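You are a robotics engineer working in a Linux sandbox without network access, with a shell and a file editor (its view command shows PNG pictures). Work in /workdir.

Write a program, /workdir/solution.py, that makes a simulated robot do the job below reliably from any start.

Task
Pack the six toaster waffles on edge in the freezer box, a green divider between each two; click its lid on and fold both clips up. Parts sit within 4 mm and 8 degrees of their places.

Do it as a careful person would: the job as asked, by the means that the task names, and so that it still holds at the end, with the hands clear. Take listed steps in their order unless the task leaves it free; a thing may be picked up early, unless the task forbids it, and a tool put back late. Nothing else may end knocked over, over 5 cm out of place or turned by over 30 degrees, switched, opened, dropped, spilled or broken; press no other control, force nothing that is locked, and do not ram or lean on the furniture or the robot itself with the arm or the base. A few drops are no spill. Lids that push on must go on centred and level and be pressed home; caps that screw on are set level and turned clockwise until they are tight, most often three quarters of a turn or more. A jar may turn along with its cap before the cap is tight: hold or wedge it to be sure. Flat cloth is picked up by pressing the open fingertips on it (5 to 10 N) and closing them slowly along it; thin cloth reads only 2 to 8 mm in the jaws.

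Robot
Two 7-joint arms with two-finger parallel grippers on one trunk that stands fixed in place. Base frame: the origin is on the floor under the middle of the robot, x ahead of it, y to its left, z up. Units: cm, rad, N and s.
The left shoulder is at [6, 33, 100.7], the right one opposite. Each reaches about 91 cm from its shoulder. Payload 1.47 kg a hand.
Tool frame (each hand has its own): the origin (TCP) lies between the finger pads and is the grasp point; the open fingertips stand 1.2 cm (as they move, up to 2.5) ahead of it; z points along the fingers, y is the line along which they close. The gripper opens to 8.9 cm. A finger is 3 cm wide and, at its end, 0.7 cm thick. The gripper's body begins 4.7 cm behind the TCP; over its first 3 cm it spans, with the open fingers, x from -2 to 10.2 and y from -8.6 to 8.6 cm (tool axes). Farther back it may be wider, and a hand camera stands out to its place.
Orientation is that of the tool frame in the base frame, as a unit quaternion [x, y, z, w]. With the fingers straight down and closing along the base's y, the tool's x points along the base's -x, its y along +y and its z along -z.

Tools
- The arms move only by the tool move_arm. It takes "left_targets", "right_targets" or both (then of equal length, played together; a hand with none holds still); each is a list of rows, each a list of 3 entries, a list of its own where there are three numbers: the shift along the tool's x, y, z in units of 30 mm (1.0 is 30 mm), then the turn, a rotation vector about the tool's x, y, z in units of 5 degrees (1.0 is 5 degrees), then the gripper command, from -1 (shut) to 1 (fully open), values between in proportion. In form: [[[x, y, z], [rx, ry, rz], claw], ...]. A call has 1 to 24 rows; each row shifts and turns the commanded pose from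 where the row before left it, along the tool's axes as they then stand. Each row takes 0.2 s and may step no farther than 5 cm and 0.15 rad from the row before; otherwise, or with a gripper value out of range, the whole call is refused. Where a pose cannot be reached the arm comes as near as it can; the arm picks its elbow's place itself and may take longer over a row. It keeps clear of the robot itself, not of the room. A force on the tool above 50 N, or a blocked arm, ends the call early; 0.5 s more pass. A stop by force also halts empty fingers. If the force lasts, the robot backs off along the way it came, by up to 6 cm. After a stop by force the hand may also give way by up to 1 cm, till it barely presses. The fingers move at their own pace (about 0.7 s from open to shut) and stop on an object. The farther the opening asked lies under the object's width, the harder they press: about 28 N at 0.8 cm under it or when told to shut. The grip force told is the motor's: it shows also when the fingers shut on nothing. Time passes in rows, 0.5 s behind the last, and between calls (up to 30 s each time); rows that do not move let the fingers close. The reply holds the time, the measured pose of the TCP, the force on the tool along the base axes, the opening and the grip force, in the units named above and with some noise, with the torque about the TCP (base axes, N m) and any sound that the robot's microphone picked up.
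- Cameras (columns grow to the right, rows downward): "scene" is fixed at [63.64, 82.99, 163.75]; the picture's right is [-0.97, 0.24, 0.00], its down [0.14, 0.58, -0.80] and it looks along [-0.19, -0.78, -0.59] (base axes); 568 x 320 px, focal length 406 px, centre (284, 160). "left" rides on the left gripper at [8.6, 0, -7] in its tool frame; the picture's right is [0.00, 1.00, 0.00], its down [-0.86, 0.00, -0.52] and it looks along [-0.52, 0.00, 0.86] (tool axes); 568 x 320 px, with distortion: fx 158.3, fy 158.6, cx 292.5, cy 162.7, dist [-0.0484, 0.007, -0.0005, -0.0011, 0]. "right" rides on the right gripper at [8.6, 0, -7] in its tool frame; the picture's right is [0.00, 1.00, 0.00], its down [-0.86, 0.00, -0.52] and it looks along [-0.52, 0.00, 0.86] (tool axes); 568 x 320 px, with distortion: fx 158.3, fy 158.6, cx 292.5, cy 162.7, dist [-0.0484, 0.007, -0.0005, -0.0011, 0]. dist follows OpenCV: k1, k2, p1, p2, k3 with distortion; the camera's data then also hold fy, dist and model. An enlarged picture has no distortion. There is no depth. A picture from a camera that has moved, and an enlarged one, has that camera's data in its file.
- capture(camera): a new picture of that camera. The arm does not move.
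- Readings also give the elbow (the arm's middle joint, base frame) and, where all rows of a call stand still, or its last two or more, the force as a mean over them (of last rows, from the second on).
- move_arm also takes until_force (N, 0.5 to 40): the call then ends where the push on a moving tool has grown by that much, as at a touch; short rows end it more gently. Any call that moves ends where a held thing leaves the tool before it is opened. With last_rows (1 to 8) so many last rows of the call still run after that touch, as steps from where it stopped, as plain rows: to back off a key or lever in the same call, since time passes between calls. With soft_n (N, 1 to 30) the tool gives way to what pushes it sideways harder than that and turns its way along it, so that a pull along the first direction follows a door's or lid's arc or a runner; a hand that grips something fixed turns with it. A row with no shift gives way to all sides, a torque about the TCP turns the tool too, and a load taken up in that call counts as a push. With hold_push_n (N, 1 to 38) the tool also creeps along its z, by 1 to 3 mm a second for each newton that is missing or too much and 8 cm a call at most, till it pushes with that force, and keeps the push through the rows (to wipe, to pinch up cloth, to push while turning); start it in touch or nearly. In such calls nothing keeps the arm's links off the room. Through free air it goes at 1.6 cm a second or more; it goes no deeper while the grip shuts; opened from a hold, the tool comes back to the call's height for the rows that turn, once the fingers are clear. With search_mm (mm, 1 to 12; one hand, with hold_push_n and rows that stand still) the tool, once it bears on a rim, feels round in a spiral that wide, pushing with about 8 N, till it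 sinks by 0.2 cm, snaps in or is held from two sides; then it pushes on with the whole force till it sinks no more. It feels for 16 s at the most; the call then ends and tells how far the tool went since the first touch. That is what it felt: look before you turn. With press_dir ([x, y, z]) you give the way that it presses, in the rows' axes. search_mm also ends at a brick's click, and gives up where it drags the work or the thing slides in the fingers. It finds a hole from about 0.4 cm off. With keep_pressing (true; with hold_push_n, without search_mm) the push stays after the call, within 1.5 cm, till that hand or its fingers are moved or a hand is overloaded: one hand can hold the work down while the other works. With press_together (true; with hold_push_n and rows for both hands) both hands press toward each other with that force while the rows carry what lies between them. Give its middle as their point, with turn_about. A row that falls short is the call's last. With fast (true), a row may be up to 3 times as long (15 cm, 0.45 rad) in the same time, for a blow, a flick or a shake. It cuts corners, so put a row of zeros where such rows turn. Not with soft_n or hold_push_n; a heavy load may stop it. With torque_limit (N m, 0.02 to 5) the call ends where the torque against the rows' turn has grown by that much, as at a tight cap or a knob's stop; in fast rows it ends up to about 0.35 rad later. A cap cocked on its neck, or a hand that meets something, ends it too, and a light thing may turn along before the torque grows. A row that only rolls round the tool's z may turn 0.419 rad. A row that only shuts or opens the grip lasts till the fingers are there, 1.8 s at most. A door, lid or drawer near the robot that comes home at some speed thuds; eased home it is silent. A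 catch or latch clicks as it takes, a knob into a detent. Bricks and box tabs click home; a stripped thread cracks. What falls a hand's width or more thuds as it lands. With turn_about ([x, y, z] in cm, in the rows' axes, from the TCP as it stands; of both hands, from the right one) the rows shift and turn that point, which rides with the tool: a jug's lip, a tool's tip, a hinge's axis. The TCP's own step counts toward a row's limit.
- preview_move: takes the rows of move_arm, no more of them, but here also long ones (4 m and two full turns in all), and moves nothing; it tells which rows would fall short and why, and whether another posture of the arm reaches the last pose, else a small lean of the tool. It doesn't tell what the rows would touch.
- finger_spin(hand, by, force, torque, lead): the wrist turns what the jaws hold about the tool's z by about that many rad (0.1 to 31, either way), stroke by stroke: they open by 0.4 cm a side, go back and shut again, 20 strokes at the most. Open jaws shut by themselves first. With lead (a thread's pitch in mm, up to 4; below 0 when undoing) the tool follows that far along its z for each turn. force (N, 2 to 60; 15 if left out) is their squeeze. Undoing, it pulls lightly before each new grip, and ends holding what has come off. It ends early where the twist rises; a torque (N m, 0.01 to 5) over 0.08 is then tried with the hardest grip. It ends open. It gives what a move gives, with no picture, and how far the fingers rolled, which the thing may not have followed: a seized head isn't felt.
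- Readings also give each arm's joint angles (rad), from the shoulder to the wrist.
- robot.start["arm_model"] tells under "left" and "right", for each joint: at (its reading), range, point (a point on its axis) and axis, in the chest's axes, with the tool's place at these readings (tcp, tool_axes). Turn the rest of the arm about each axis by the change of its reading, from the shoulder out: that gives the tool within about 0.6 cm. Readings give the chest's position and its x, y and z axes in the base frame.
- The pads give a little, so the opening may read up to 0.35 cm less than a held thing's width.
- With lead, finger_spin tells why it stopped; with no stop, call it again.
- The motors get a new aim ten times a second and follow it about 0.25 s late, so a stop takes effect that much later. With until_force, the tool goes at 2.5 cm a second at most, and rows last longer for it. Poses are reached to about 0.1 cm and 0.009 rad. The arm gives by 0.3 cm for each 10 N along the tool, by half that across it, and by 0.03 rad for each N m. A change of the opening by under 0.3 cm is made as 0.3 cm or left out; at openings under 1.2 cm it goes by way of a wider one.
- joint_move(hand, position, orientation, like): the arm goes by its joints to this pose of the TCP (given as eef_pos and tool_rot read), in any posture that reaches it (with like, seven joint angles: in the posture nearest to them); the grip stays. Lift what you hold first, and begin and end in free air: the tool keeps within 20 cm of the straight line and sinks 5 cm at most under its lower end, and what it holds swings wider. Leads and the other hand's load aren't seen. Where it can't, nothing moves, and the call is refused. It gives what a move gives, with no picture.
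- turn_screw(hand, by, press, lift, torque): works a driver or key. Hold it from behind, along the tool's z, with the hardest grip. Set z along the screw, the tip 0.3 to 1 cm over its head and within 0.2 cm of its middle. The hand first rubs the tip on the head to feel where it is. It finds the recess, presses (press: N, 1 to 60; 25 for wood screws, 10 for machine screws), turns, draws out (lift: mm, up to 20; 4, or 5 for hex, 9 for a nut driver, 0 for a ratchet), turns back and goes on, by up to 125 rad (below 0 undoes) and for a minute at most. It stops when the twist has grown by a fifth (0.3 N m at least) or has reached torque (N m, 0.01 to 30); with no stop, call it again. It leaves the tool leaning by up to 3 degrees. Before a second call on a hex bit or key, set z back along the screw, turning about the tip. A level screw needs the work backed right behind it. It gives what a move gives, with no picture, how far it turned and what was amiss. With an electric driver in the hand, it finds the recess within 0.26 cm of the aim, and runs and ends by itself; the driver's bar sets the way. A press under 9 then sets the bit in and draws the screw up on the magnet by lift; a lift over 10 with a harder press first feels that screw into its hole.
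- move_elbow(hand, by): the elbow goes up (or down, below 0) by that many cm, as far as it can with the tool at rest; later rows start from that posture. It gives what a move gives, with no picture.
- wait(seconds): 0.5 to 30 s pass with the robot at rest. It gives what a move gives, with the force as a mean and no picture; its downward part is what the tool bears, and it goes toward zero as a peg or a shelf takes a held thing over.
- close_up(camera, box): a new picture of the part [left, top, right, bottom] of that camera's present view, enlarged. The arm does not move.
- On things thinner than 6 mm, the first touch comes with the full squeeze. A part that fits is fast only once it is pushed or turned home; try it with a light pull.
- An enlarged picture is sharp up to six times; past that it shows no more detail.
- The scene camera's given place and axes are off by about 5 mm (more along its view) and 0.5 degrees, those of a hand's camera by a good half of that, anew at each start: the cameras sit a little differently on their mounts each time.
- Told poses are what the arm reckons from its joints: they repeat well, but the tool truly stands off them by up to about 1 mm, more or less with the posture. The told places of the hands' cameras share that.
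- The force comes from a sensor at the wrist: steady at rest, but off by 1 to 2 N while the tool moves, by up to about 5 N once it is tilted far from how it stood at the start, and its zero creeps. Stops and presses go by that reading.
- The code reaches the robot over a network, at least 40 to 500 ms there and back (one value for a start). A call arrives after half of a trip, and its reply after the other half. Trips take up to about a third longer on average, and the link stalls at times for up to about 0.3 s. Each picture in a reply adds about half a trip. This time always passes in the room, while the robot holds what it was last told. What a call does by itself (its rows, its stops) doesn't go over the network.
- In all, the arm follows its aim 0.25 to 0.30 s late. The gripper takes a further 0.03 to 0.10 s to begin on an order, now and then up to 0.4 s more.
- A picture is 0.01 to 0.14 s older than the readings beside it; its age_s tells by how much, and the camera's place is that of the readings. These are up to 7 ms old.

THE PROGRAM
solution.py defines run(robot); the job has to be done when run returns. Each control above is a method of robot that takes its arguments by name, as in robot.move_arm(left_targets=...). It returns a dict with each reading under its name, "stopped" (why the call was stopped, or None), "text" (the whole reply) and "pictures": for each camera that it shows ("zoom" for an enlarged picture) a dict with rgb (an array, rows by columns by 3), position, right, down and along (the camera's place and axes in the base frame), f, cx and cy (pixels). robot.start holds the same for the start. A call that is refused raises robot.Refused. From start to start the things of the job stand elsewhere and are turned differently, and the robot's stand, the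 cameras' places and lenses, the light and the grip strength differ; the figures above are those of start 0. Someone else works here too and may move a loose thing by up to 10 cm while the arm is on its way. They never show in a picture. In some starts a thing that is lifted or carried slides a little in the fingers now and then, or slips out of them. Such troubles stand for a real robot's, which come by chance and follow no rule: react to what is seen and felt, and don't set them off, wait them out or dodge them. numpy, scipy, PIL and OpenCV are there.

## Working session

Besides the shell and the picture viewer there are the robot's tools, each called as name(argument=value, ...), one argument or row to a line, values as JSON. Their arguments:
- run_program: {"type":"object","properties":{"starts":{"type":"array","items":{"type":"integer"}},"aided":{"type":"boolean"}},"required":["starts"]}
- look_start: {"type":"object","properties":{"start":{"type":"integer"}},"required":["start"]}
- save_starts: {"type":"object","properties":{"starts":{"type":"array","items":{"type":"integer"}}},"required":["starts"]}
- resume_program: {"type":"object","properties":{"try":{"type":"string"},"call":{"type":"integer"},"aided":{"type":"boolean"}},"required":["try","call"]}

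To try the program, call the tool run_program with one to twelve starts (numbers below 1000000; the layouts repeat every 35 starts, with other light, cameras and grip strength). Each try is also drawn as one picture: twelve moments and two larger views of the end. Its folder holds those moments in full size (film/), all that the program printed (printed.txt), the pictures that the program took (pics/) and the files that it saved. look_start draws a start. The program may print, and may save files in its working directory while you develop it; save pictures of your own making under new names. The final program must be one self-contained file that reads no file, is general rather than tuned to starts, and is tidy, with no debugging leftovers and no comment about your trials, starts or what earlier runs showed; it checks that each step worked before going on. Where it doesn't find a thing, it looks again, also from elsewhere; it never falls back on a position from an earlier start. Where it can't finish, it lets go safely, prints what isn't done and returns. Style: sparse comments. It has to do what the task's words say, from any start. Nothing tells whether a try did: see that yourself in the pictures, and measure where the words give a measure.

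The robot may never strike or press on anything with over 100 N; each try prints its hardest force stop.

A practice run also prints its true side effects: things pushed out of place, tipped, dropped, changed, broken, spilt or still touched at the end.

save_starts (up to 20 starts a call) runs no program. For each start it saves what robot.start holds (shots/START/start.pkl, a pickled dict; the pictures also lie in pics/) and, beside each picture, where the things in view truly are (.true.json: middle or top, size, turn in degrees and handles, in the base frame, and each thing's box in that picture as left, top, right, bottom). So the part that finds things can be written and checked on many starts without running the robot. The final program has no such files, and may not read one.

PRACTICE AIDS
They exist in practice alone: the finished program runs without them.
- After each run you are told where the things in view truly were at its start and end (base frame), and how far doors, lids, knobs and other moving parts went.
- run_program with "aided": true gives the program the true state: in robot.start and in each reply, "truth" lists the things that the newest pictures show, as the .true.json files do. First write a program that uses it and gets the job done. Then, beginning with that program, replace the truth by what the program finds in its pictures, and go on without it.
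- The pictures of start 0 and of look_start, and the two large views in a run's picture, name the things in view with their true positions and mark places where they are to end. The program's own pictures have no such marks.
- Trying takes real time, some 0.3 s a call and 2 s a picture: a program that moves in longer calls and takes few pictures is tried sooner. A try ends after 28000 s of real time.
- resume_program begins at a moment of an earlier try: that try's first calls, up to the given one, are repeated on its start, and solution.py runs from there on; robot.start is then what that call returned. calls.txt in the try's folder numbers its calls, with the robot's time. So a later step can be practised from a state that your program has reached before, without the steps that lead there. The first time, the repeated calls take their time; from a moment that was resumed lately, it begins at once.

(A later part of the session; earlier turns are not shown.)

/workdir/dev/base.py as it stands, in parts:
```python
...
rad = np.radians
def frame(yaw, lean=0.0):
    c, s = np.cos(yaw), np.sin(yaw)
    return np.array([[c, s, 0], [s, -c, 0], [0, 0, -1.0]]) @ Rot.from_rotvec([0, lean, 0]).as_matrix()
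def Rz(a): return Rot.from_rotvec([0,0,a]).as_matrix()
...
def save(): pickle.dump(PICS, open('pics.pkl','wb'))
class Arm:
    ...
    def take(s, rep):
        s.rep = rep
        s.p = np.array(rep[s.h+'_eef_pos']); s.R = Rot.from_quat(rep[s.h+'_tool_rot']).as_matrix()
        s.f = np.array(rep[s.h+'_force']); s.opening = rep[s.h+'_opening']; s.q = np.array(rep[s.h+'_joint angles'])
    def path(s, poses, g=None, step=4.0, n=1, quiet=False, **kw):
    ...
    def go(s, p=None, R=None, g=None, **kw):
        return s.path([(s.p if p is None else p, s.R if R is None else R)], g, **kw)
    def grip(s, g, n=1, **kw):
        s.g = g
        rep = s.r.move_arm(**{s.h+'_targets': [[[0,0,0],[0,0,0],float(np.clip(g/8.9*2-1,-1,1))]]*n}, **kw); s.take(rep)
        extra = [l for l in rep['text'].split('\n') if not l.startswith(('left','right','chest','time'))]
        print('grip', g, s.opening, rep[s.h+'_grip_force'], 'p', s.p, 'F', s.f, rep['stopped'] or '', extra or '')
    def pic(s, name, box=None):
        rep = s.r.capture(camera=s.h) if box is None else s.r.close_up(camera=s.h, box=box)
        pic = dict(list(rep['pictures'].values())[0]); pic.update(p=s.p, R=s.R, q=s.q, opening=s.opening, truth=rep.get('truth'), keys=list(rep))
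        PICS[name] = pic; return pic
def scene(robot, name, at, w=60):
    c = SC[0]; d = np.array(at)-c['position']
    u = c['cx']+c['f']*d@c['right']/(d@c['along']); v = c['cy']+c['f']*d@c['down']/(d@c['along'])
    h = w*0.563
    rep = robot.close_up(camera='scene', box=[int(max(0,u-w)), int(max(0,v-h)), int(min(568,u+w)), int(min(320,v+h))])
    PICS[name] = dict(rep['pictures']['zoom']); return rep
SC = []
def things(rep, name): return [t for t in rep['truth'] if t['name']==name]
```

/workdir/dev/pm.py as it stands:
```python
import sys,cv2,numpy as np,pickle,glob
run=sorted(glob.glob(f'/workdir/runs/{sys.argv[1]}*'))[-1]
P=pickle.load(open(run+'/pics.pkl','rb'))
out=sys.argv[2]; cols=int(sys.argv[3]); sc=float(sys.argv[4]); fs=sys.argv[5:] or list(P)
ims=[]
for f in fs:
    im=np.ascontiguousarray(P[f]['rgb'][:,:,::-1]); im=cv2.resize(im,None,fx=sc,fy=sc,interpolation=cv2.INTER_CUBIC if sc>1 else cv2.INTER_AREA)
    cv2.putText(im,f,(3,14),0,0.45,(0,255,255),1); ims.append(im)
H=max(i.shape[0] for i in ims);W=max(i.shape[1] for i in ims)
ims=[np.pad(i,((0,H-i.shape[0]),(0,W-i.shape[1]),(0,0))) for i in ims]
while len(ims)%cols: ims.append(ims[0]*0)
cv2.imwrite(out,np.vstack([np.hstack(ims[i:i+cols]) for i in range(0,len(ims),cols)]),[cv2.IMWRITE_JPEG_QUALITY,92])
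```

View /workdir/v/a.jpg

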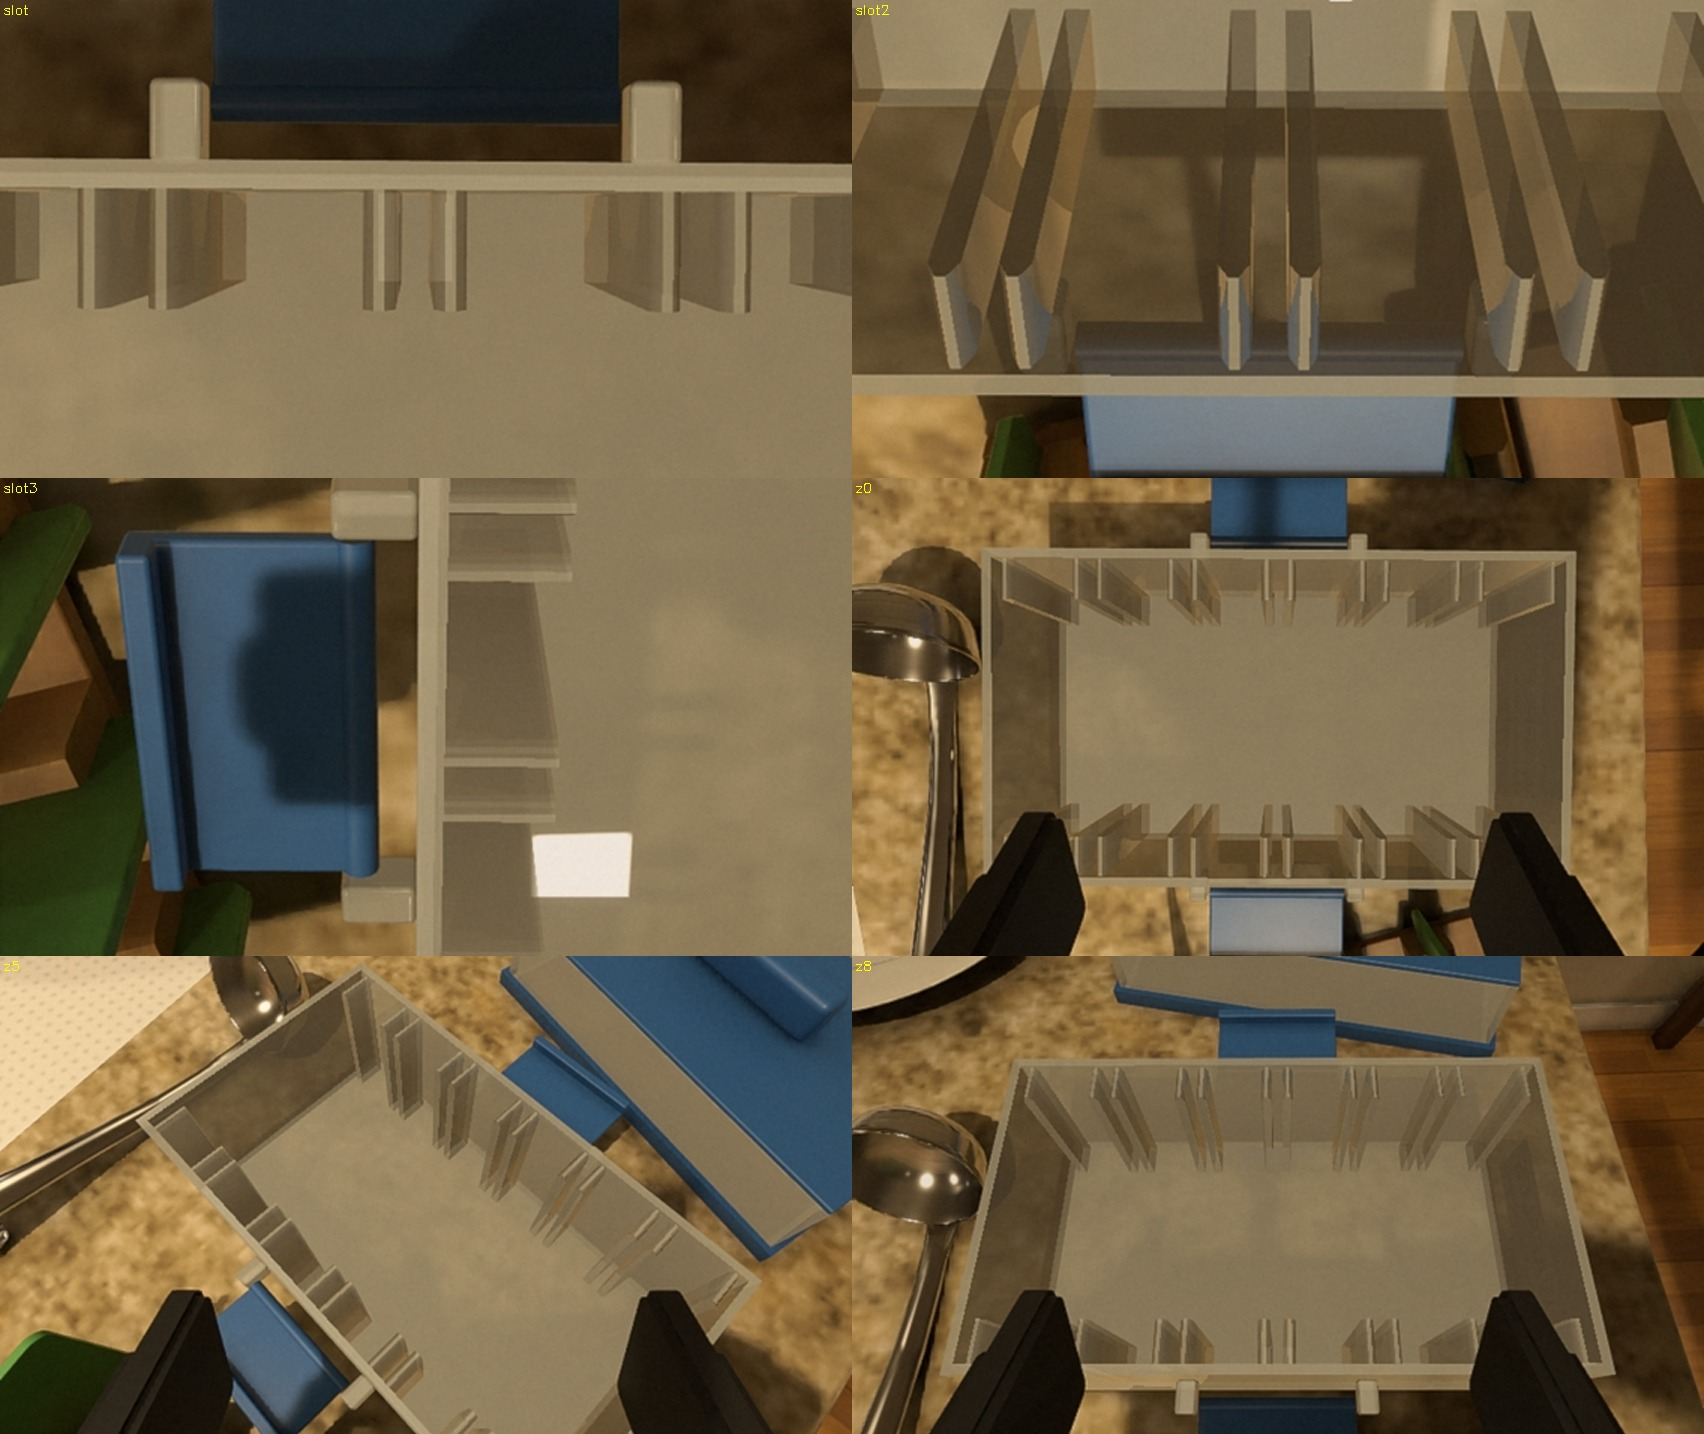

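View /workdir/v/b.jpg

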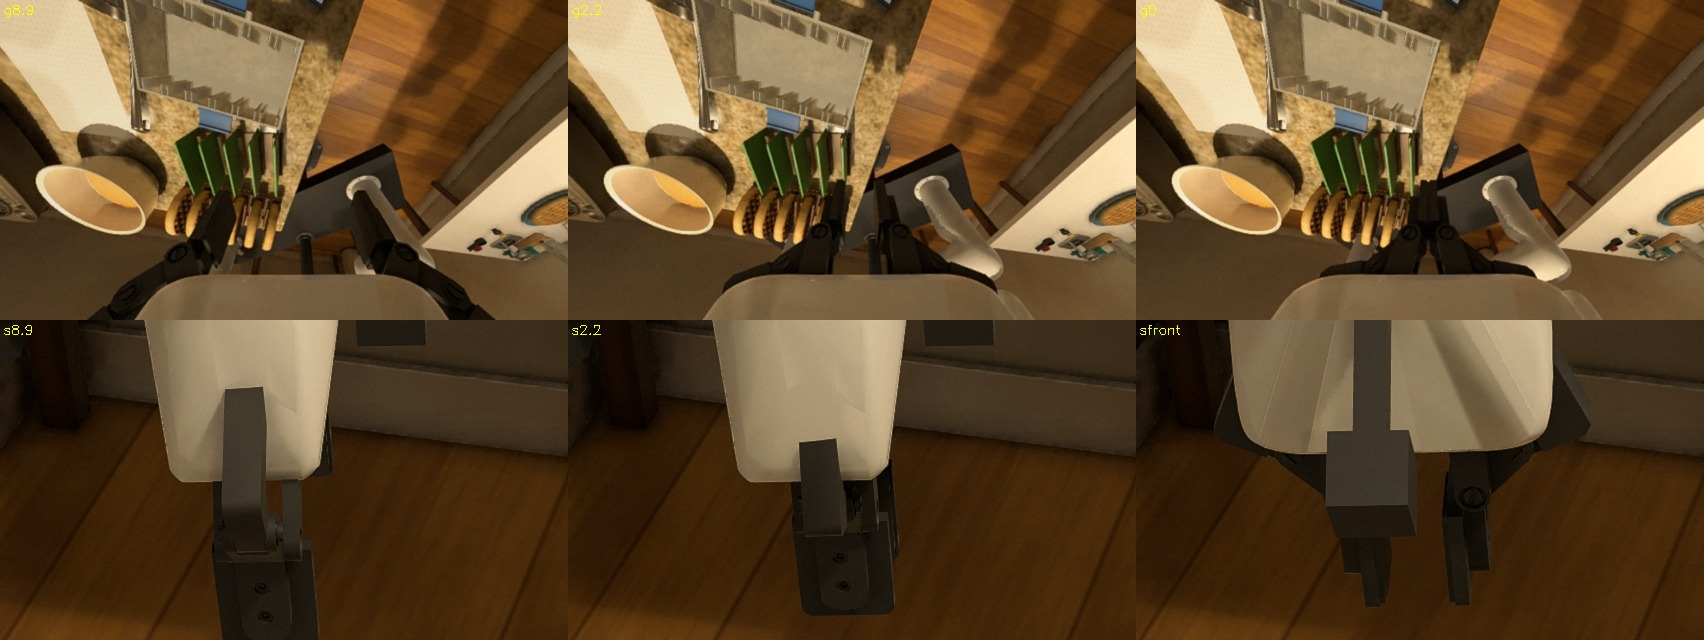

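```bash
cd /workdir; cat > dev/cal0.py <<'E'
import numpy as np, cv2, pickle, glob, itertools
from scipy.spatial.transform import Rotation as Rot
from scipy.optimize import least_squares
np.set_printoptions(precision=3, suppress=True, linewidth=200)
def load(r): return pickle.load(open(sorted(glob.glob(f'/workdir/runs/{r}*'))[-1]+'/pics.pkl','rb'))
class View:
    def __init__(s, pic, m=np.zeros(6)):
        s.rgb=pic['rgb']; s.K=np.array([[pic['f'],0,pic['cx']],[0,pic.get('fy',pic['f']),pic['cy']],[0,0,1.]]); s.dist=np.array(pic.get('dist',np.zeros(5)),float)
        s.R0=Rot.from_matrix(np.c_[pic['right'],pic['down'],pic['along']]).as_matrix(); s.p0=np.array(pic['position'],float); s.mount(m)
    def mount(s,m): s.p=s.p0+s.R0@m[:3]; s.R=s.R0@Rot.from_rotvec(m[3:6]).as_matrix()
    def proj(s,P):
        c=(np.asarray(P,float)-s.p)@s.R; z=np.maximum(c[...,2],1e-3); x=c[...,0]/z; y=c[...,1]/z
        k1,k2,p1,p2,k3=s.dist; r=np.minimum(x*x+y*y,8); g=1+r*(k1+r*(k2+r*k3))
        return np.stack([s.K[0,0]*(x*g+2*p1*x*y+p2*(r+2*x*x))+s.K[0,2], s.K[1,1]*(y*g+p1*(r+2*y*y)+2*p2*x*y)+s.K[1,2]],-1)
    def norm(s,uv):
        n=cv2.undistortPointsIter(np.asarray(uv,float).reshape(-1,1,2),s.K,s.dist,None,None,(3,30,1e-6)).reshape(-1,2); return np.c_[n,np.ones(len(n))]
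    def hit(s,uv,z):
        d=s.norm(uv)@s.R.T; return s.p+d*((z-s.p[2])/d[:,2])[:,None]
def flat(v,c,half,res,z,yaw=0):
    g=np.arange(-half,half,1/res); X,Y=np.meshgrid(g,g); cs,sn=np.cos(yaw),np.sin(yaw)
    uv=v.proj(np.stack([cs*X-sn*Y+c[0],sn*X+cs*Y+c[1],np.full_like(X,z)],-1)).astype(np.float32)
    return cv2.remap(v.rgb,uv[...,0],uv[...,1],cv2.INTER_CUBIC)
def matches(V,c,half=25,res=10):
    sift=cv2.SIFT_create(contrastThreshold=0.015,enable_precise_upscale=True); F=[]
    for v in V:
        im=flat(v,c,half,res,91); kp,de=sift.detectAndCompute(cv2.cvtColor(im,cv2.COLOR_RGB2GRAY),None)
        xy=np.array([k.pt for k in kp])/res-half+c[:2]; F.append((xy,de))
    M={}
    for i,j in itertools.combinations(range(len(V)),2):
        ms=cv2.BFMatcher(cv2.NORM_L2,True).match(F[i][1],F[j][1])
        a=np.array([F[i][0][m.queryIdx] for m in ms]); b=np.array([F[j][0][m.trainIdx] for m in ms]); ok=np.linalg.norm(a-b,axis=1)<1.8
        M[i,j]=[((np.c_[q[ok],np.full(ok.sum(),91.)]-V[k].p0)@V[k].R0) for q,k in((a,i),(b,j))]
    return M
def solve(V,M,sub,freez=True):
    def res(x,pr=True):
        out=[]
        for v in V: v.mount(x)
        for (i,j),(a,b) in M.items():
            if i in sub and j in sub:
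                q=[]
                for v,d in((V[i],a),(V[j],b)):
                    d=d@v.R.T; q.append((v.p+d*((91+x[6]-v.p[2])/d[:,2])[:,None])[:,:2])
                out.append((q[0]-q[1]).ravel())
        return np.concatenate(out+([np.full(1000,x[6]*(0 if freez else 5))] if pr else []))
    x=np.zeros(7)
    for fs in(0.3,0.1,0.04): x=least_squares(res,x,loss='cauchy',f_scale=fs).x
    r=res(x,False); return x,np.median(abs(r)),len(r)//2
if __name__=='__main__':
    P=load('004'); c=np.array([57.7,-21.5])
    for pre in 'cz':
        V=[View(P[f'{pre}{k}']) for k in range(10)]; M=matches(V,c)
        for sub in (range(10),(0,1,2,3),(0,2,6),(0,2,5),(7,8,4),(0,3,8),(0,1,7)):
            for fz in (True,False):
                x,m,n=solve(V,M,sub,fz); print(pre,tuple(sub),x[:3],np.degrees(x[3:6]),round(x[6],3),round(m,3),n)
E
time python3 dev/cal0.py
```

```text
c (0, 1, 2, 3, 4, 5, 6, 7, 8, 9) [ 0.075 -0.049 -0.497] [-0.35   0.073  0.024] -0.049 0.044 11779
c (0, 1, 2, 3, 4, 5, 6, 7, 8, 9) [ 0.07  -0.042 -0.449] [-0.337  0.082  0.024] -0.0 0.044 11779
c (0, 1, 2, 3) [-0.002  0.276 -0.829] [ -0.358   0.355 -12.586] 17.968 0.029 3954
c (0, 1, 2, 3) [ 0.071 -0.02   5.598] [-0.245 -0.03   4.276] 0.0 0.037 3954
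c (0, 2, 6) [ 0.121 -0.726 38.9  ] [-0.445 -0.47  14.313] -29.027 0.046 1386
c (0, 2, 6) [ 0.063 -0.104  9.156] [-0.444  0.023 -2.841] -0.0 0.049 1386
c (0, 2, 5) [ 0.044 -0.067  2.363] [-0.422  0.118 -1.371] 0.935 0.034 1039
c (0, 2, 5) [ 0.069 -0.061  0.035] [-0.393  0.088 -0.506] 0.0 0.036 1039
c (7, 8, 4) [ 0.009 -0.042 -0.446] [-0.331  0.189  0.074] -0.011 0.027 220
c (7, 8, 4) [ 0.007 -0.041 -0.423] [-0.331  0.191  0.072] -0.0 0.027 220
c (0, 3, 8) [ 0.008  0.065 16.766] [-0.582  4.147 22.464] 6.536 0.01 773
c (0, 3, 8) [ 0.064 -0.006  0.172] [-0.296  0.068  0.12 ] 0.0 0.037 773
c (0, 1, 7) [ 0.095 -0.018 -0.557] [-0.346  0.09  -0.026] 0.117 0.026 954
c (0, 1, 7) [ 0.102 -0.028 -0.763] [-0.358  0.077  0.081] 0.0 0.026 954
z (0, 1, 2, 3, 4, 5, 6, 7, 8, 9) [ 0.047 -0.133 -0.383] [-0.436  0.054  0.027] -0.028 0.035 2396
z (0, 1, 2, 3, 4, 5, 6, 7, 8, 9) [ 0.041 -0.131 -0.366] [-0.433  0.066  0.056] -0.0 0.036 2396
z (0, 1, 2, 3) [-0.048  0.425  2.745] [   1.434   21.579 -118.797] 20.732 0.02 587
z (0, 1, 2, 3) [-0.009 -0.149  6.269] [-0.498  0.151  0.032] 0.0 0.041 587
z (0, 2, 6) [-0.061  0.029  7.929] [ -1.164   0.508 -43.286] 9.162 0.041 315
z (0, 2, 6) [ 0.073 -0.124 16.976] [ -0.613  -0.529 -11.65 ] 0.0 0.038 315
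z (0, 2, 5) [-0.163  0.141 15.027] [  -4.383    7.844 -140.809] 6.974 0.01 168
z (0, 2, 5) [ 0.045 -0.131 -0.43 ] [-0.373  0.024 -0.291] 0.0 0.03 168
z (7, 8, 4) [-1.594  0.156  4.745] [0.229 4.007 0.704] 2.441 0.03 17
z (7, 8, 4) [ 0.065 -0.135 -0.444] [-0.402  0.052  0.068] 0.0 0.021 17
z (0, 3, 8) [-0.042  0.062 16.828] [-1.094  9.358 32.361] 6.536 0.013 195
z (0, 3, 8) [ 0.056 -0.072 -0.595] [-0.286  0.034  0.001] 0.0 0.03 195
z (0, 1, 7) [-0.013 -0.14  -0.605] [-0.455  0.151  0.111] -0.06 0.029 125
z (0, 1, 7) [ 0.017 -0.181 -0.464] [-0.558  0.081  0.187] -0.0 0.027 125
real	0m9.864s
user	0m14.228s
sys	0m0.529s
```

```bash
cd /workdir; sed -i "s/pic\['cx'\]\]/pic['cx']-.5]/; s/pic\['cy'\]\]/pic['cy']-.5]/" dev/cal0.py; cat > /tmp/d.py <<'E'
import sys; sys.path.insert(0,'dev')
from cal0 import *
P=load('004'); c=np.array([57.7,-21.5])
V=[View(P[f'{pre}{k}']) for pre in 'cz' for k in range(10)]; M=matches(V,c)
for sub in (range(10),range(10,20),range(20)):
    x,m,n=solve(V,M,sub,False); print(x[:3],np.degrees(x[3:6]),m,n)
def res(x):
    out=[]
    for v in V: v.mount(x)
    for (i,j),(a,b) in M.items():
        q=[]
        for v,d in((V[i],a),(V[j],b)):
            d=d/d[:,2:]; r=(d[:,:2]**2).sum(1,keepdims=True); d=np.c_[d[:,:2]*(1+x[6]+x[7]*r),d[:,2]]
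            d=d@v.R.T; q.append((v.p+d*((91-v.p[2])/d[:,2])[:,None])[:,:2])
        out.append((q[0]-q[1]).ravel())
    return np.concatenate(out)
s=least_squares(res,np.r_[x[:6],0,0],loss='cauchy',f_scale=0.04); print(s.x[:3],np.degrees(s.x[3:6]),s.x[6:]*100,np.median(abs(s.fun)))
np.save('dev/m4.npy',x)
def rect(name,z,cx,cy,half,res):
    v=View(P[name],x); y=np.radians(-47); cc=c+[np.cos(y)*cx-np.sin(y)*cy,np.sin(y)*cx+np.cos(y)*cy]
    im=flat(v,cc,half,res,z,y)[:,:,::-1].copy()
    for k in range(-15,16):
        u=int(round((k-cx+half)*res)); w=int(round((k-cy+half)*res))
        for j in range(-15,16): cv2.drawMarker(im,(u,int(round((j-cy+half)*res))),(0,0,255),0,5)
        cv2.putText(im,str(k),(u,12),0,0.4,(0,255,255)); cv2.putText(im,str(k),(0,w),0,0.4,(0,255,255))
    return im[:800,:800]
cv2.imwrite('v/a.jpg',np.hstack([rect('z0',97.6,0,0,10,40),rect('slot',97.6,5,0,4,100)]))
print({k:P['slot'][k] for k in('f','cx','cy')},{k:P['z0'][k] for k in('f','cx','cy')})
E
python3 /tmp/d.py
```

```text
[ 0.003 -0.099 -0.394] [-0.29   0.055  0.081] 0.04153515052591672 11990
[ 0.011 -0.145 -0.355] [-0.388  0.058  0.038] 0.03465840414224797 2391
[ 0.003 -0.108 -0.405] [-0.31   0.061  0.041] 0.038649686804060224 24736
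[ 0.007 -0.114 -0.494] [-0.321  0.054  0.05 ] [-0.624 -0.214] 0.03831219794194851
{'f': 940.9, 'cx': 283.3, 'cy': 160.5} {'f': 361.1, 'cx': 284.2, 'cy': 159.8}
```

View /workdir/v/a.jpg

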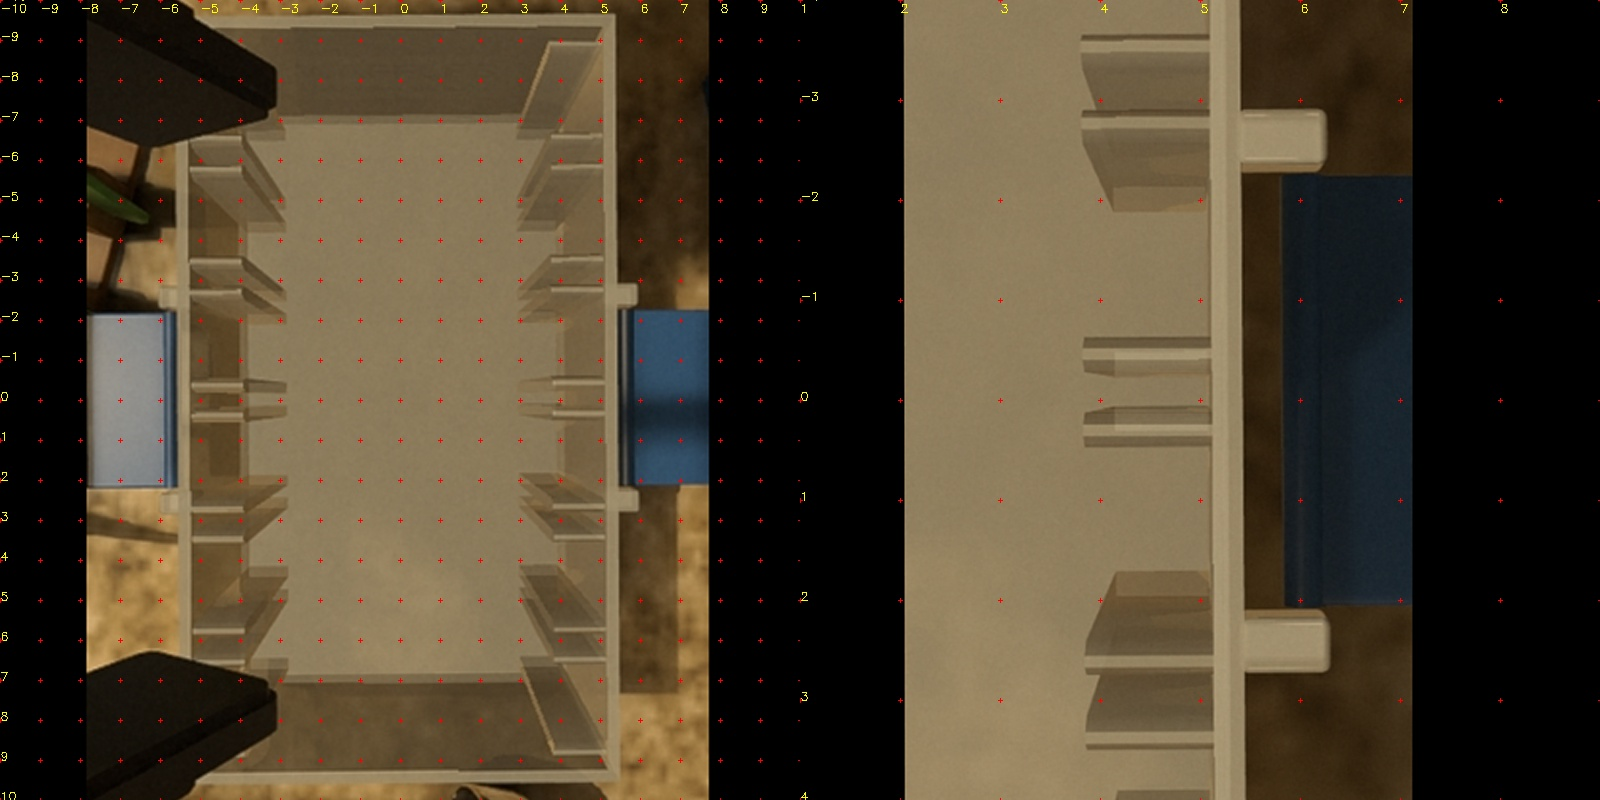

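```bash
cd /workdir; cat dev/base.py > solution.py; cat >> solution.py <<'E'

def tcp(tip, R, ahead=2.45): return np.array(tip,float) - ahead*R[:,2]
UP = np.array([0,0,1.0])
def show(rep, *names):
    for t in rep['truth']:
        if t['name'] in names: print('   T', t['name'], t['centre'], t.get('yaw'), t.get('tilt'), t.get('now',''))
def run(robot):
    st = robot.start
    SC.append(st['pictures']['scene'])
    y = rad(-47.27); c = np.array([57.7,-21.5,0]) + Rz(y)@[-0.07,-0.07,0]
    L = Arm(robot, 'left'); A = Arm(robot, 'right')
    L.go([35, 15, 118], frame(rad(100),rad(-58)))
    A.path([([35,-25,118],frame(rad(100))),([38,-8,124],frame(rad(100)))], g=2.0)
    pic = L.pic('f0'); d = A.p-pic['position']; u = pic['cx']+pic['f']*d@pic['right']/(d@pic['along']); v = pic['cy']+pic['f']*d@pic['down']/(d@pic['along'])
    L.pic('f1', [int(u-56),int(v-32),int(u+56),int(v+32)])
    L.go([30, 40, 125], frame(rad(180)))
    A.go([45,-25,115],frame(0))
    lean = rad(15)
    for i, t in enumerate(things(st,'divider')):
        R = frame(rad(t['yaw']), lean); p = tcp(np.r_[t['centre'][:2], 99-2.6], R)
        A.go(p+6*UP, R, 1.8); A.go(p, R, until_force=5); A.grip(0)
        A.go(p+8.5*UP, R)
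        R = frame(y, lean); p = tcp(c+Rz(y)@[0,3.1*(i-2),98.7-2.6], R)
        A.go(p+8.8*UP, R); A.go(p+7*UP, R)
        if i in (0,3): A.pic(f'd{i}', [120,0,465,230])
        A.go(p+0.1*UP, R, until_force=5, step=1)
        A.grip(1.5); A.go(p+6*UP, R)
    show(scene(robot, 'sd', c+96*UP), 'divider', 'freezer box')
    for i, t in enumerate(things(st,'toaster waffle')):
        R = frame(rad(t['yaw']), lean); p = tcp(np.r_[t['centre'][:2], 101.7-1.7], R)
        A.go(np.r_[A.p[:2],107]); A.go(p+4*UP, R, 2.7); A.go(p, R, until_force=5)
        if i == 0:
            for g in (2.0,1.7,1.4): A.grip(g, 3)
        else: A.grip([0,1.6,1.5,1.3,0.9,0][i], 3)
        A.go(p+10.8*UP, R)
        R = frame(y, lean); p = tcp(c+Rz(y)@[0,3.1*(i-2.5),101.2-1.7], R)
        A.go(p+10.5*UP, R); A.go(p+8*UP, R)
        if i in (0,3): A.pic(f'w{i}', [120,0,465,230])
        A.go(p+0.1*UP, R, until_force=5, step=1)
        A.grip(2.1, 2); A.go(p+4*UP, R)
    show(scene(robot, 'sw', c+96*UP), 'toaster waffle', 'freezer box')
    A.go(np.r_[c[:2],108], frame(y,rad(30))); A.pic('full', [120,0,465,230])
    t = things(st,'freezer box lid')[0]
    R = frame(rad(t['yaw']+90), rad(20)); p = tcp(np.r_[t['centre'][:2], 96.9], R)
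    A.go(p+8*UP, R, 4); A.pic('lid0', [120,0,465,230]); A.go(p-UP, R, until_force=3, step=1); p = A.p+0.3*UP; A.go(p, R); A.grip(0)
    A.go(p+11.5*UP, R); A.pic('lid1')
    R = frame(y+rad(90), rad(20)); p = np.r_[tcp(c,R)[:2], p[2]]
    A.go(p+11.5*UP, R); A.go(p+8*UP, R); A.pic('lid2')
    A.go(p+4*UP, R, until_force=4, step=0.5); show(scene(robot, 'sl0', c+98*UP), 'freezer box lid', 'freezer box')
    for k in range(8):
        rep = robot.move_arm(right_targets=[[(A.R.T@[0,0,-0.15/3]).tolist(),[0,0,0],-1]]); A.take(rep)
        print(A.p, A.f, [l for l in rep['text'].split('\n') if not l.startswith(('left','right','chest','time'))])
        if A.f[2] > 36: break
    A.grip(4); A.go(A.p+5*UP)
    show(scene(robot, 'sl1', c+98*UP), 'freezer box lid', 'freezer box')
    save()
E
```

```text
(no output)
```

run_program(
  starts=[4],
  aided=true,
)

```text
start 4: the program ran to its end; ended at 235 s after 144 calls; force stops 0; side effects: freeze waffle broken; picture: runs/005_start4/film.png
truly, at the start (base frame, cm): freezer box middle [57.7, -21.5, 94.3], turned -47.0 degrees; divider middle [41.4, -19.8, 95.3], turned -32.0 degrees; divider middle [43.3, -16.7, 95.3], turned -32.0 degrees; divider middle [45.2, -13.6, 95.3], turned -32.0 degrees; divider middle [47.1, -10.6, 95.3], turned -32.0 degrees; divider middle [49.0, -7.5, 95.3], turned -32.0 degrees; toaster waffle middle [29.0, -10.0, 96.7], turned -45.0 degrees; toaster waffle middle [31.6, -7.3, 96.7], turned -45.0 degrees; toaster waffle middle [34.2, -4.7, 96.7], turned -45.0 degrees; toaster waffle middle [36.9, -2.1, 96.7], turned -45.0 degrees; toaster waffle middle [39.5, 0.5, 96.7], turned -45.0 degrees; toaster waffle middle [42.1, 3.1, 96.7], turned -45.0 degrees; freezer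 box lid middle [68.3, -36.2, 94.5], turned -59.0 degrees; toast rack middle [35.5, -3.4, 93.2], turned -45.0 degrees; divider holder middle [45.2, -13.6, 92.4], turned -32.0 degrees; left box clip middle [52.4, -15.7, 95.9], turned to 90.0 degrees (shut 0.0, open 90.0)
truly, at the end (base frame, cm): freezer box middle [57.7, -21.5, 94.3], turned -47.0 degrees; divider middle [53.1, -25.7, 95.1], turned -47.0 degrees; divider middle [55.3, -23.6, 95.1], turned -47.0 degrees; divider middle [57.7, -21.5, 95.1], turned -47.0 degrees; divider middle [60.0, -19.4, 95.1], turned -47.0 degrees; divider middle [62.3, -17.3, 95.1], turned -47.0 degrees; toaster waffle middle [52.2, -26.7, 96.4], turned -47.0 degrees; toaster waffle middle [54.3, -24.5, 96.4], turned -47.0 degrees; toaster waffle middle [56.6, -22.5, 96.4], turned -47.0 degrees; toaster waffle middle [58.8, -20.4, 96.4], turned -47.0 degrees; toaster waffle middle [61.1, -18.4, 96.3], turned -47.0 degrees; toaster waffle middle [63.4, -16.2, 96.3], turned -47.0 degrees; freezer box lid middle [57.7, -21.5, 100.8], turned -48.0 degrees; left box clip middle [52.4, -15.7, 95.9], turned to 90.0 degrees (shut 0.0, open 90.0); right box clip middle [63.0, -27.2, 95.9], turned to 90.0 degrees (shut 0.0, open 90.0); divider holder middle [45.2, -13.6, 92.4], turned -32.0 degrees
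truly, parts that move: left box clip turns from 0 (shut) to 90 (open) degrees: 90 at the start, 90 to 90 on the way, 90 at the end; right box clip turns from 0 (shut) to 90 (open) degrees: 90 at the start, 90 to 90 on the way, 90 at the end
] -47.0 90 
   T toaster waffle [56.5, -22.6, 96.4] -47.0 90 
   T toaster waffle [58.7, -20.4, 96.4] -47.0 90 
   T toaster waffle [61.0, -18.4, 96.3] -47.0 90 
   T toaster waffle [63.3, -16.3, 96.3] -47.0 90 
go [ 57.6 -21.5 108. ] err [-0.01  0.06  0.01] [-0.04  0.1   0.22] F [-1.3  0.2 -0.2] o 2.07 0.1 t 208.3 
go [ 67.58 -36.63 107.2 ] err [ 0.04 -0.04  0.1 ] [ 0.01  0.32 -0.12] F [ 0.2  0.3 -0.2] o 4.01 0.1 t 211.2 
STOP stopped in row 10 (right hand): the force on the tool changed by as much as was asked; the commanded pose now lies on the row's line, as far along as the tool got
go [ 67.58 -36.63  98.2 ] err [-0.08 -0.01  0.44] [ 0.1  -0.13  0.04] F [0.  0.5 0.7] o 4.01 0.1 t 215.9 ["stopped in row 10 (right hand): the force on the tool changed by as much as was asked; the commanded pose now lies on the row's line, as far along as the tool got"]
go [ 67.5  -36.64  98.94] err [-0.02  0.    0.04] [ 0.1  -0.13  0.04] F [ 0.6  0.3 -0.1] o 4.01 0.1 t 216.8 
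grip 0 1.6 27.8 p [ 67.48 -36.64  98.98] F [-0.5  0.1  0.7]  
go [ 67.5  -36.64 110.44] err [-0.04  0.04 -0.04] [ 0.1  -0.13  0.04] F [-0.1  0.2 -0.9] o 1.6 27.4 t 219.3 
go [ 56.99 -22.06 110.44] err [-0.04 -0.01 -0.07] [-0.26 -0.06  0.03] F [ 0.7  0.5 -1.2] o 1.6 28.0 t 221.4 
go [ 56.99 -22.06 106.94] err [0.06 0.01 0.11] [ 0.26  0.   -0.24] F [ 0.9  0.  -1. ] o 1.6 28.5 t 222.3 
STOP stopped in row 6 (right hand): the force on the tool changed by as much as was asked; the commanded pose now lies on the row's line, as far along as the tool got
go [ 56.99 -22.06 102.94] err [0.12 0.   2.27] [ 0.17 -0.01  0.26] F [0.5 0.1 0.4] o 1.6 28.2 t 224.4 ["stopped in row 6 (right hand): the force on the tool changed by as much as was asked; the commanded pose now lies on the row's line, as far along as the tool got"]
   T freezer box [57.7, -21.5, 94.3] -47.0 0 
   T freezer box lid [57.7, -21.5, 100.8] -47.0 0 
[ 57.11 -22.06 105.2 ] [0.4 0.1 1.9] []
[ 57.1  -22.07 105.19] [-0.4  0.3  4.5] []
[ 57.1  -22.07 105.19] [-0.6  0.   5.8] []
[ 57.1  -22.08 105.18] [-1.5  0.   8.1] []
[ 57.11 -22.08 105.18] [-1.6  0.   9.6] []
[ 57.11 -22.08 105.18] [-2.2 -0.2 10.6] []
[ 57.12 -22.08 105.18] [-2.8 -0.3 13.5] []
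[ 57.1  -22.07 105.18] [-1.5 -0.6 14.5] []
grip 4 4.05 0.0 p [ 57.07 -22.09 105.19] F [0.8 0.3 0.2]  
go [ 57.07 -22.09 110.19] err [-0.02  0.   -1.23] [-0.15  0.06 -0.03] F [ 0.8  0.2 -0.4] o 4.05 0.1 t 234.7 
   T freezer box [57.7, -21.5, 94.3] -47.0 0 
   T freezer box lid [57.7, -21.5, 100.8] -48.0 0
```

```bash
cd /workdir; grep -v "^go" runs/005_start4/printed.txt | cut -c1-200 | head -42; grep -n "\['\|\[\"" runs/005_start4/printed.txt | cut -c1-260; python3 dev/pm.py 005 v/a.jpg 3 1 f1 d0 d3 sd w0 w3 sw full lid0 lid1 lid2 sl1
```

```text
grip 0 0.27 25.0 p [ 40.79 -19.42  98.84] F [-0.4  0.1  0.5]  
grip 1.5 1.5 0.0 p [ 52.58 -25.16  98.51] F [-0.5  0.   0. ]  
grip 0 0.27 25.3 p [ 42.78 -16.33  98.71] F [-0.8 -0.6  0. ]  
grip 1.5 1.5 0.0 p [ 54.83 -23.12  98.54] F [-0.5 -0.2  0.1]  
grip 0 0.27 24.5 p [ 44.74 -13.29  98.84] F [-0.8 -0.9 -0.2]  
STOP stopped in row 8 (right hand): the force on the tool changed by as much as was asked; the commanded pose now lies on the row's line, as far along as the tool got
grip 1.5 1.5 0.0 p [ 57.22 -21.03  98.62] F [-0.7 -0.2  0. ]  
grip 0 0.27 24.9 p [ 46.59 -10.22  98.76] F [-0.4 -0.1  0.3]  
grip 1.5 1.5 0.2 p [ 59.5  -18.96  98.64] F [-0.6 -0.2  0.1]  
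grip 0 0.27 24.8 p [48.5  -7.1  98.81] F [-0.8 -0.3  0.2]  
grip 1.5 1.5 0.0 p [ 61.7  -16.8   98.56] F [-0.5  0.3  0.2]  
   T freezer box [57.6, -21.5, 94.3] -47.0 0 
   T divider [53.0, -25.7, 95.1] -47.0 0 
   T divider [55.2, -23.6, 95.1] -47.0 0 
   T divider [57.6, -21.5, 95.1] -47.0 0 
   T divider [59.9, -19.4, 95.1] -47.0 0 
   T divider [62.2, -17.3, 95.1] -48.0 0 
grip 2.0 2.01 0.1 p [ 28.5   -9.55 102.36] F [-0.4  0.   0. ]  
grip 1.7 1.73 0.4 p [ 28.5   -9.55 102.36] F [-0.7  0.  -0.1]  
grip 1.4 1.53 2.6 p [ 28.5   -9.55 102.37] F [-0.4  0.   0.1]  
grip 2.1 2.11 0.0 p [ 51.53 -26.34 101.94] F [-0.6  0.  -0.2]  
grip 1.6 1.63 0.6 p [ 31.21  -6.81 102.35] F [-0.5  0.  -0.4]  
grip 2.1 2.11 0.1 p [ 53.73 -24.21 101.95] F [-0.3 -0.4 -0.1]  
grip 1.5 1.6 1.6 p [ 33.75  -4.22 102.38] F [-0.6 -0.2 -0.3]  
grip 2.1 2.07 0.0 p [ 56.   -22.11 101.94] F [-0.5  0.  -0.2]  
grip 1.3 1.5 4.6 p [ 36.51  -1.59 102.4 ] F [-0.5  0.1  0. ]  
grip 2.1 2.04 0.0 p [ 58.29 -19.93 101.98] F [-0.6  0.  -0.3]  
grip 0.9 1.33 9.4 p [ 39.04   0.98 102.37] F [-0.3  0.   0.2]  
grip 2.1 2.07 0.0 p [ 60.63 -17.87 101.83] F [-0.4 -0.1 -0.6]  
grip 0 0.68 28.1 p [ 41.56   3.57 102.39] F [-0.6 -0.3 -0.2]  
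grip 2.1 2.07 0.0 p [ 62.87 -15.75 101.8 ] F [-0.5  0.3 -0.5]  
   T freezer box [57.6, -21.5, 94.3] -47.0 0 
   T toaster waffle [52.0, -26.9, 96.4] -48.0 93 
   T toaster waffle [54.3, -24.6, 96.4] -47.0 90 
   T toaster waffle [56.5, -22.6, 96.4] -47.0 90 
   T toaster waffle [58.7, -20.4, 96.4] -47.0 90 
   T toaster waffle [61.0, -18.4, 96.3] -47.0 90 
   T toaster waffle [63.3, -16.3, 96.3] -47.0 90 
STOP stopped in row 10 (right hand): the force on the tool changed by as much as was asked; the commanded pose now lies on the row's line, as far along as the tool got
grip 0 1.6 27.8 p [ 67.48 -36.64  98.98] F [-0.5  0.1  0.7]  
STOP stopped in row 6 (right hand): the force on the tool changed by as much as was asked; the commanded pose now lies on the row's line, as far along as the tool got
   T freezer box [57.7, -21.5, 94.3] -47.0 0 
30:go [ 57.17 -21.03  98.57] err [0.05 0.   0.06] [ 0.09 -0.13  0.19] F [-0.6 -0.3  0.6] o 0.27 24.7 t 59.9 ["stopped in row 8 (right hand): the force on the tool changed by as much as was asked; the commanded pose now lies on the row's line, as far along as t
129:go [ 67.58 -36.63  98.2 ] err [-0.08 -0.01  0.44] [ 0.1  -0.13  0.04] F [0.  0.5 0.7] o 4.01 0.1 t 215.9 ["stopped in row 10 (right hand): the force on the tool changed by as much as was asked; the commanded pose now lies on the row's line, as far along as
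136:go [ 56.99 -22.06 102.94] err [0.12 0.   2.27] [ 0.17 -0.01  0.26] F [0.5 0.1 0.4] o 1.6 28.2 t 224.4 ["stopped in row 6 (right hand): the force on the tool changed by as much as was asked; the commanded pose now lies on the row's line, as far along as the
```

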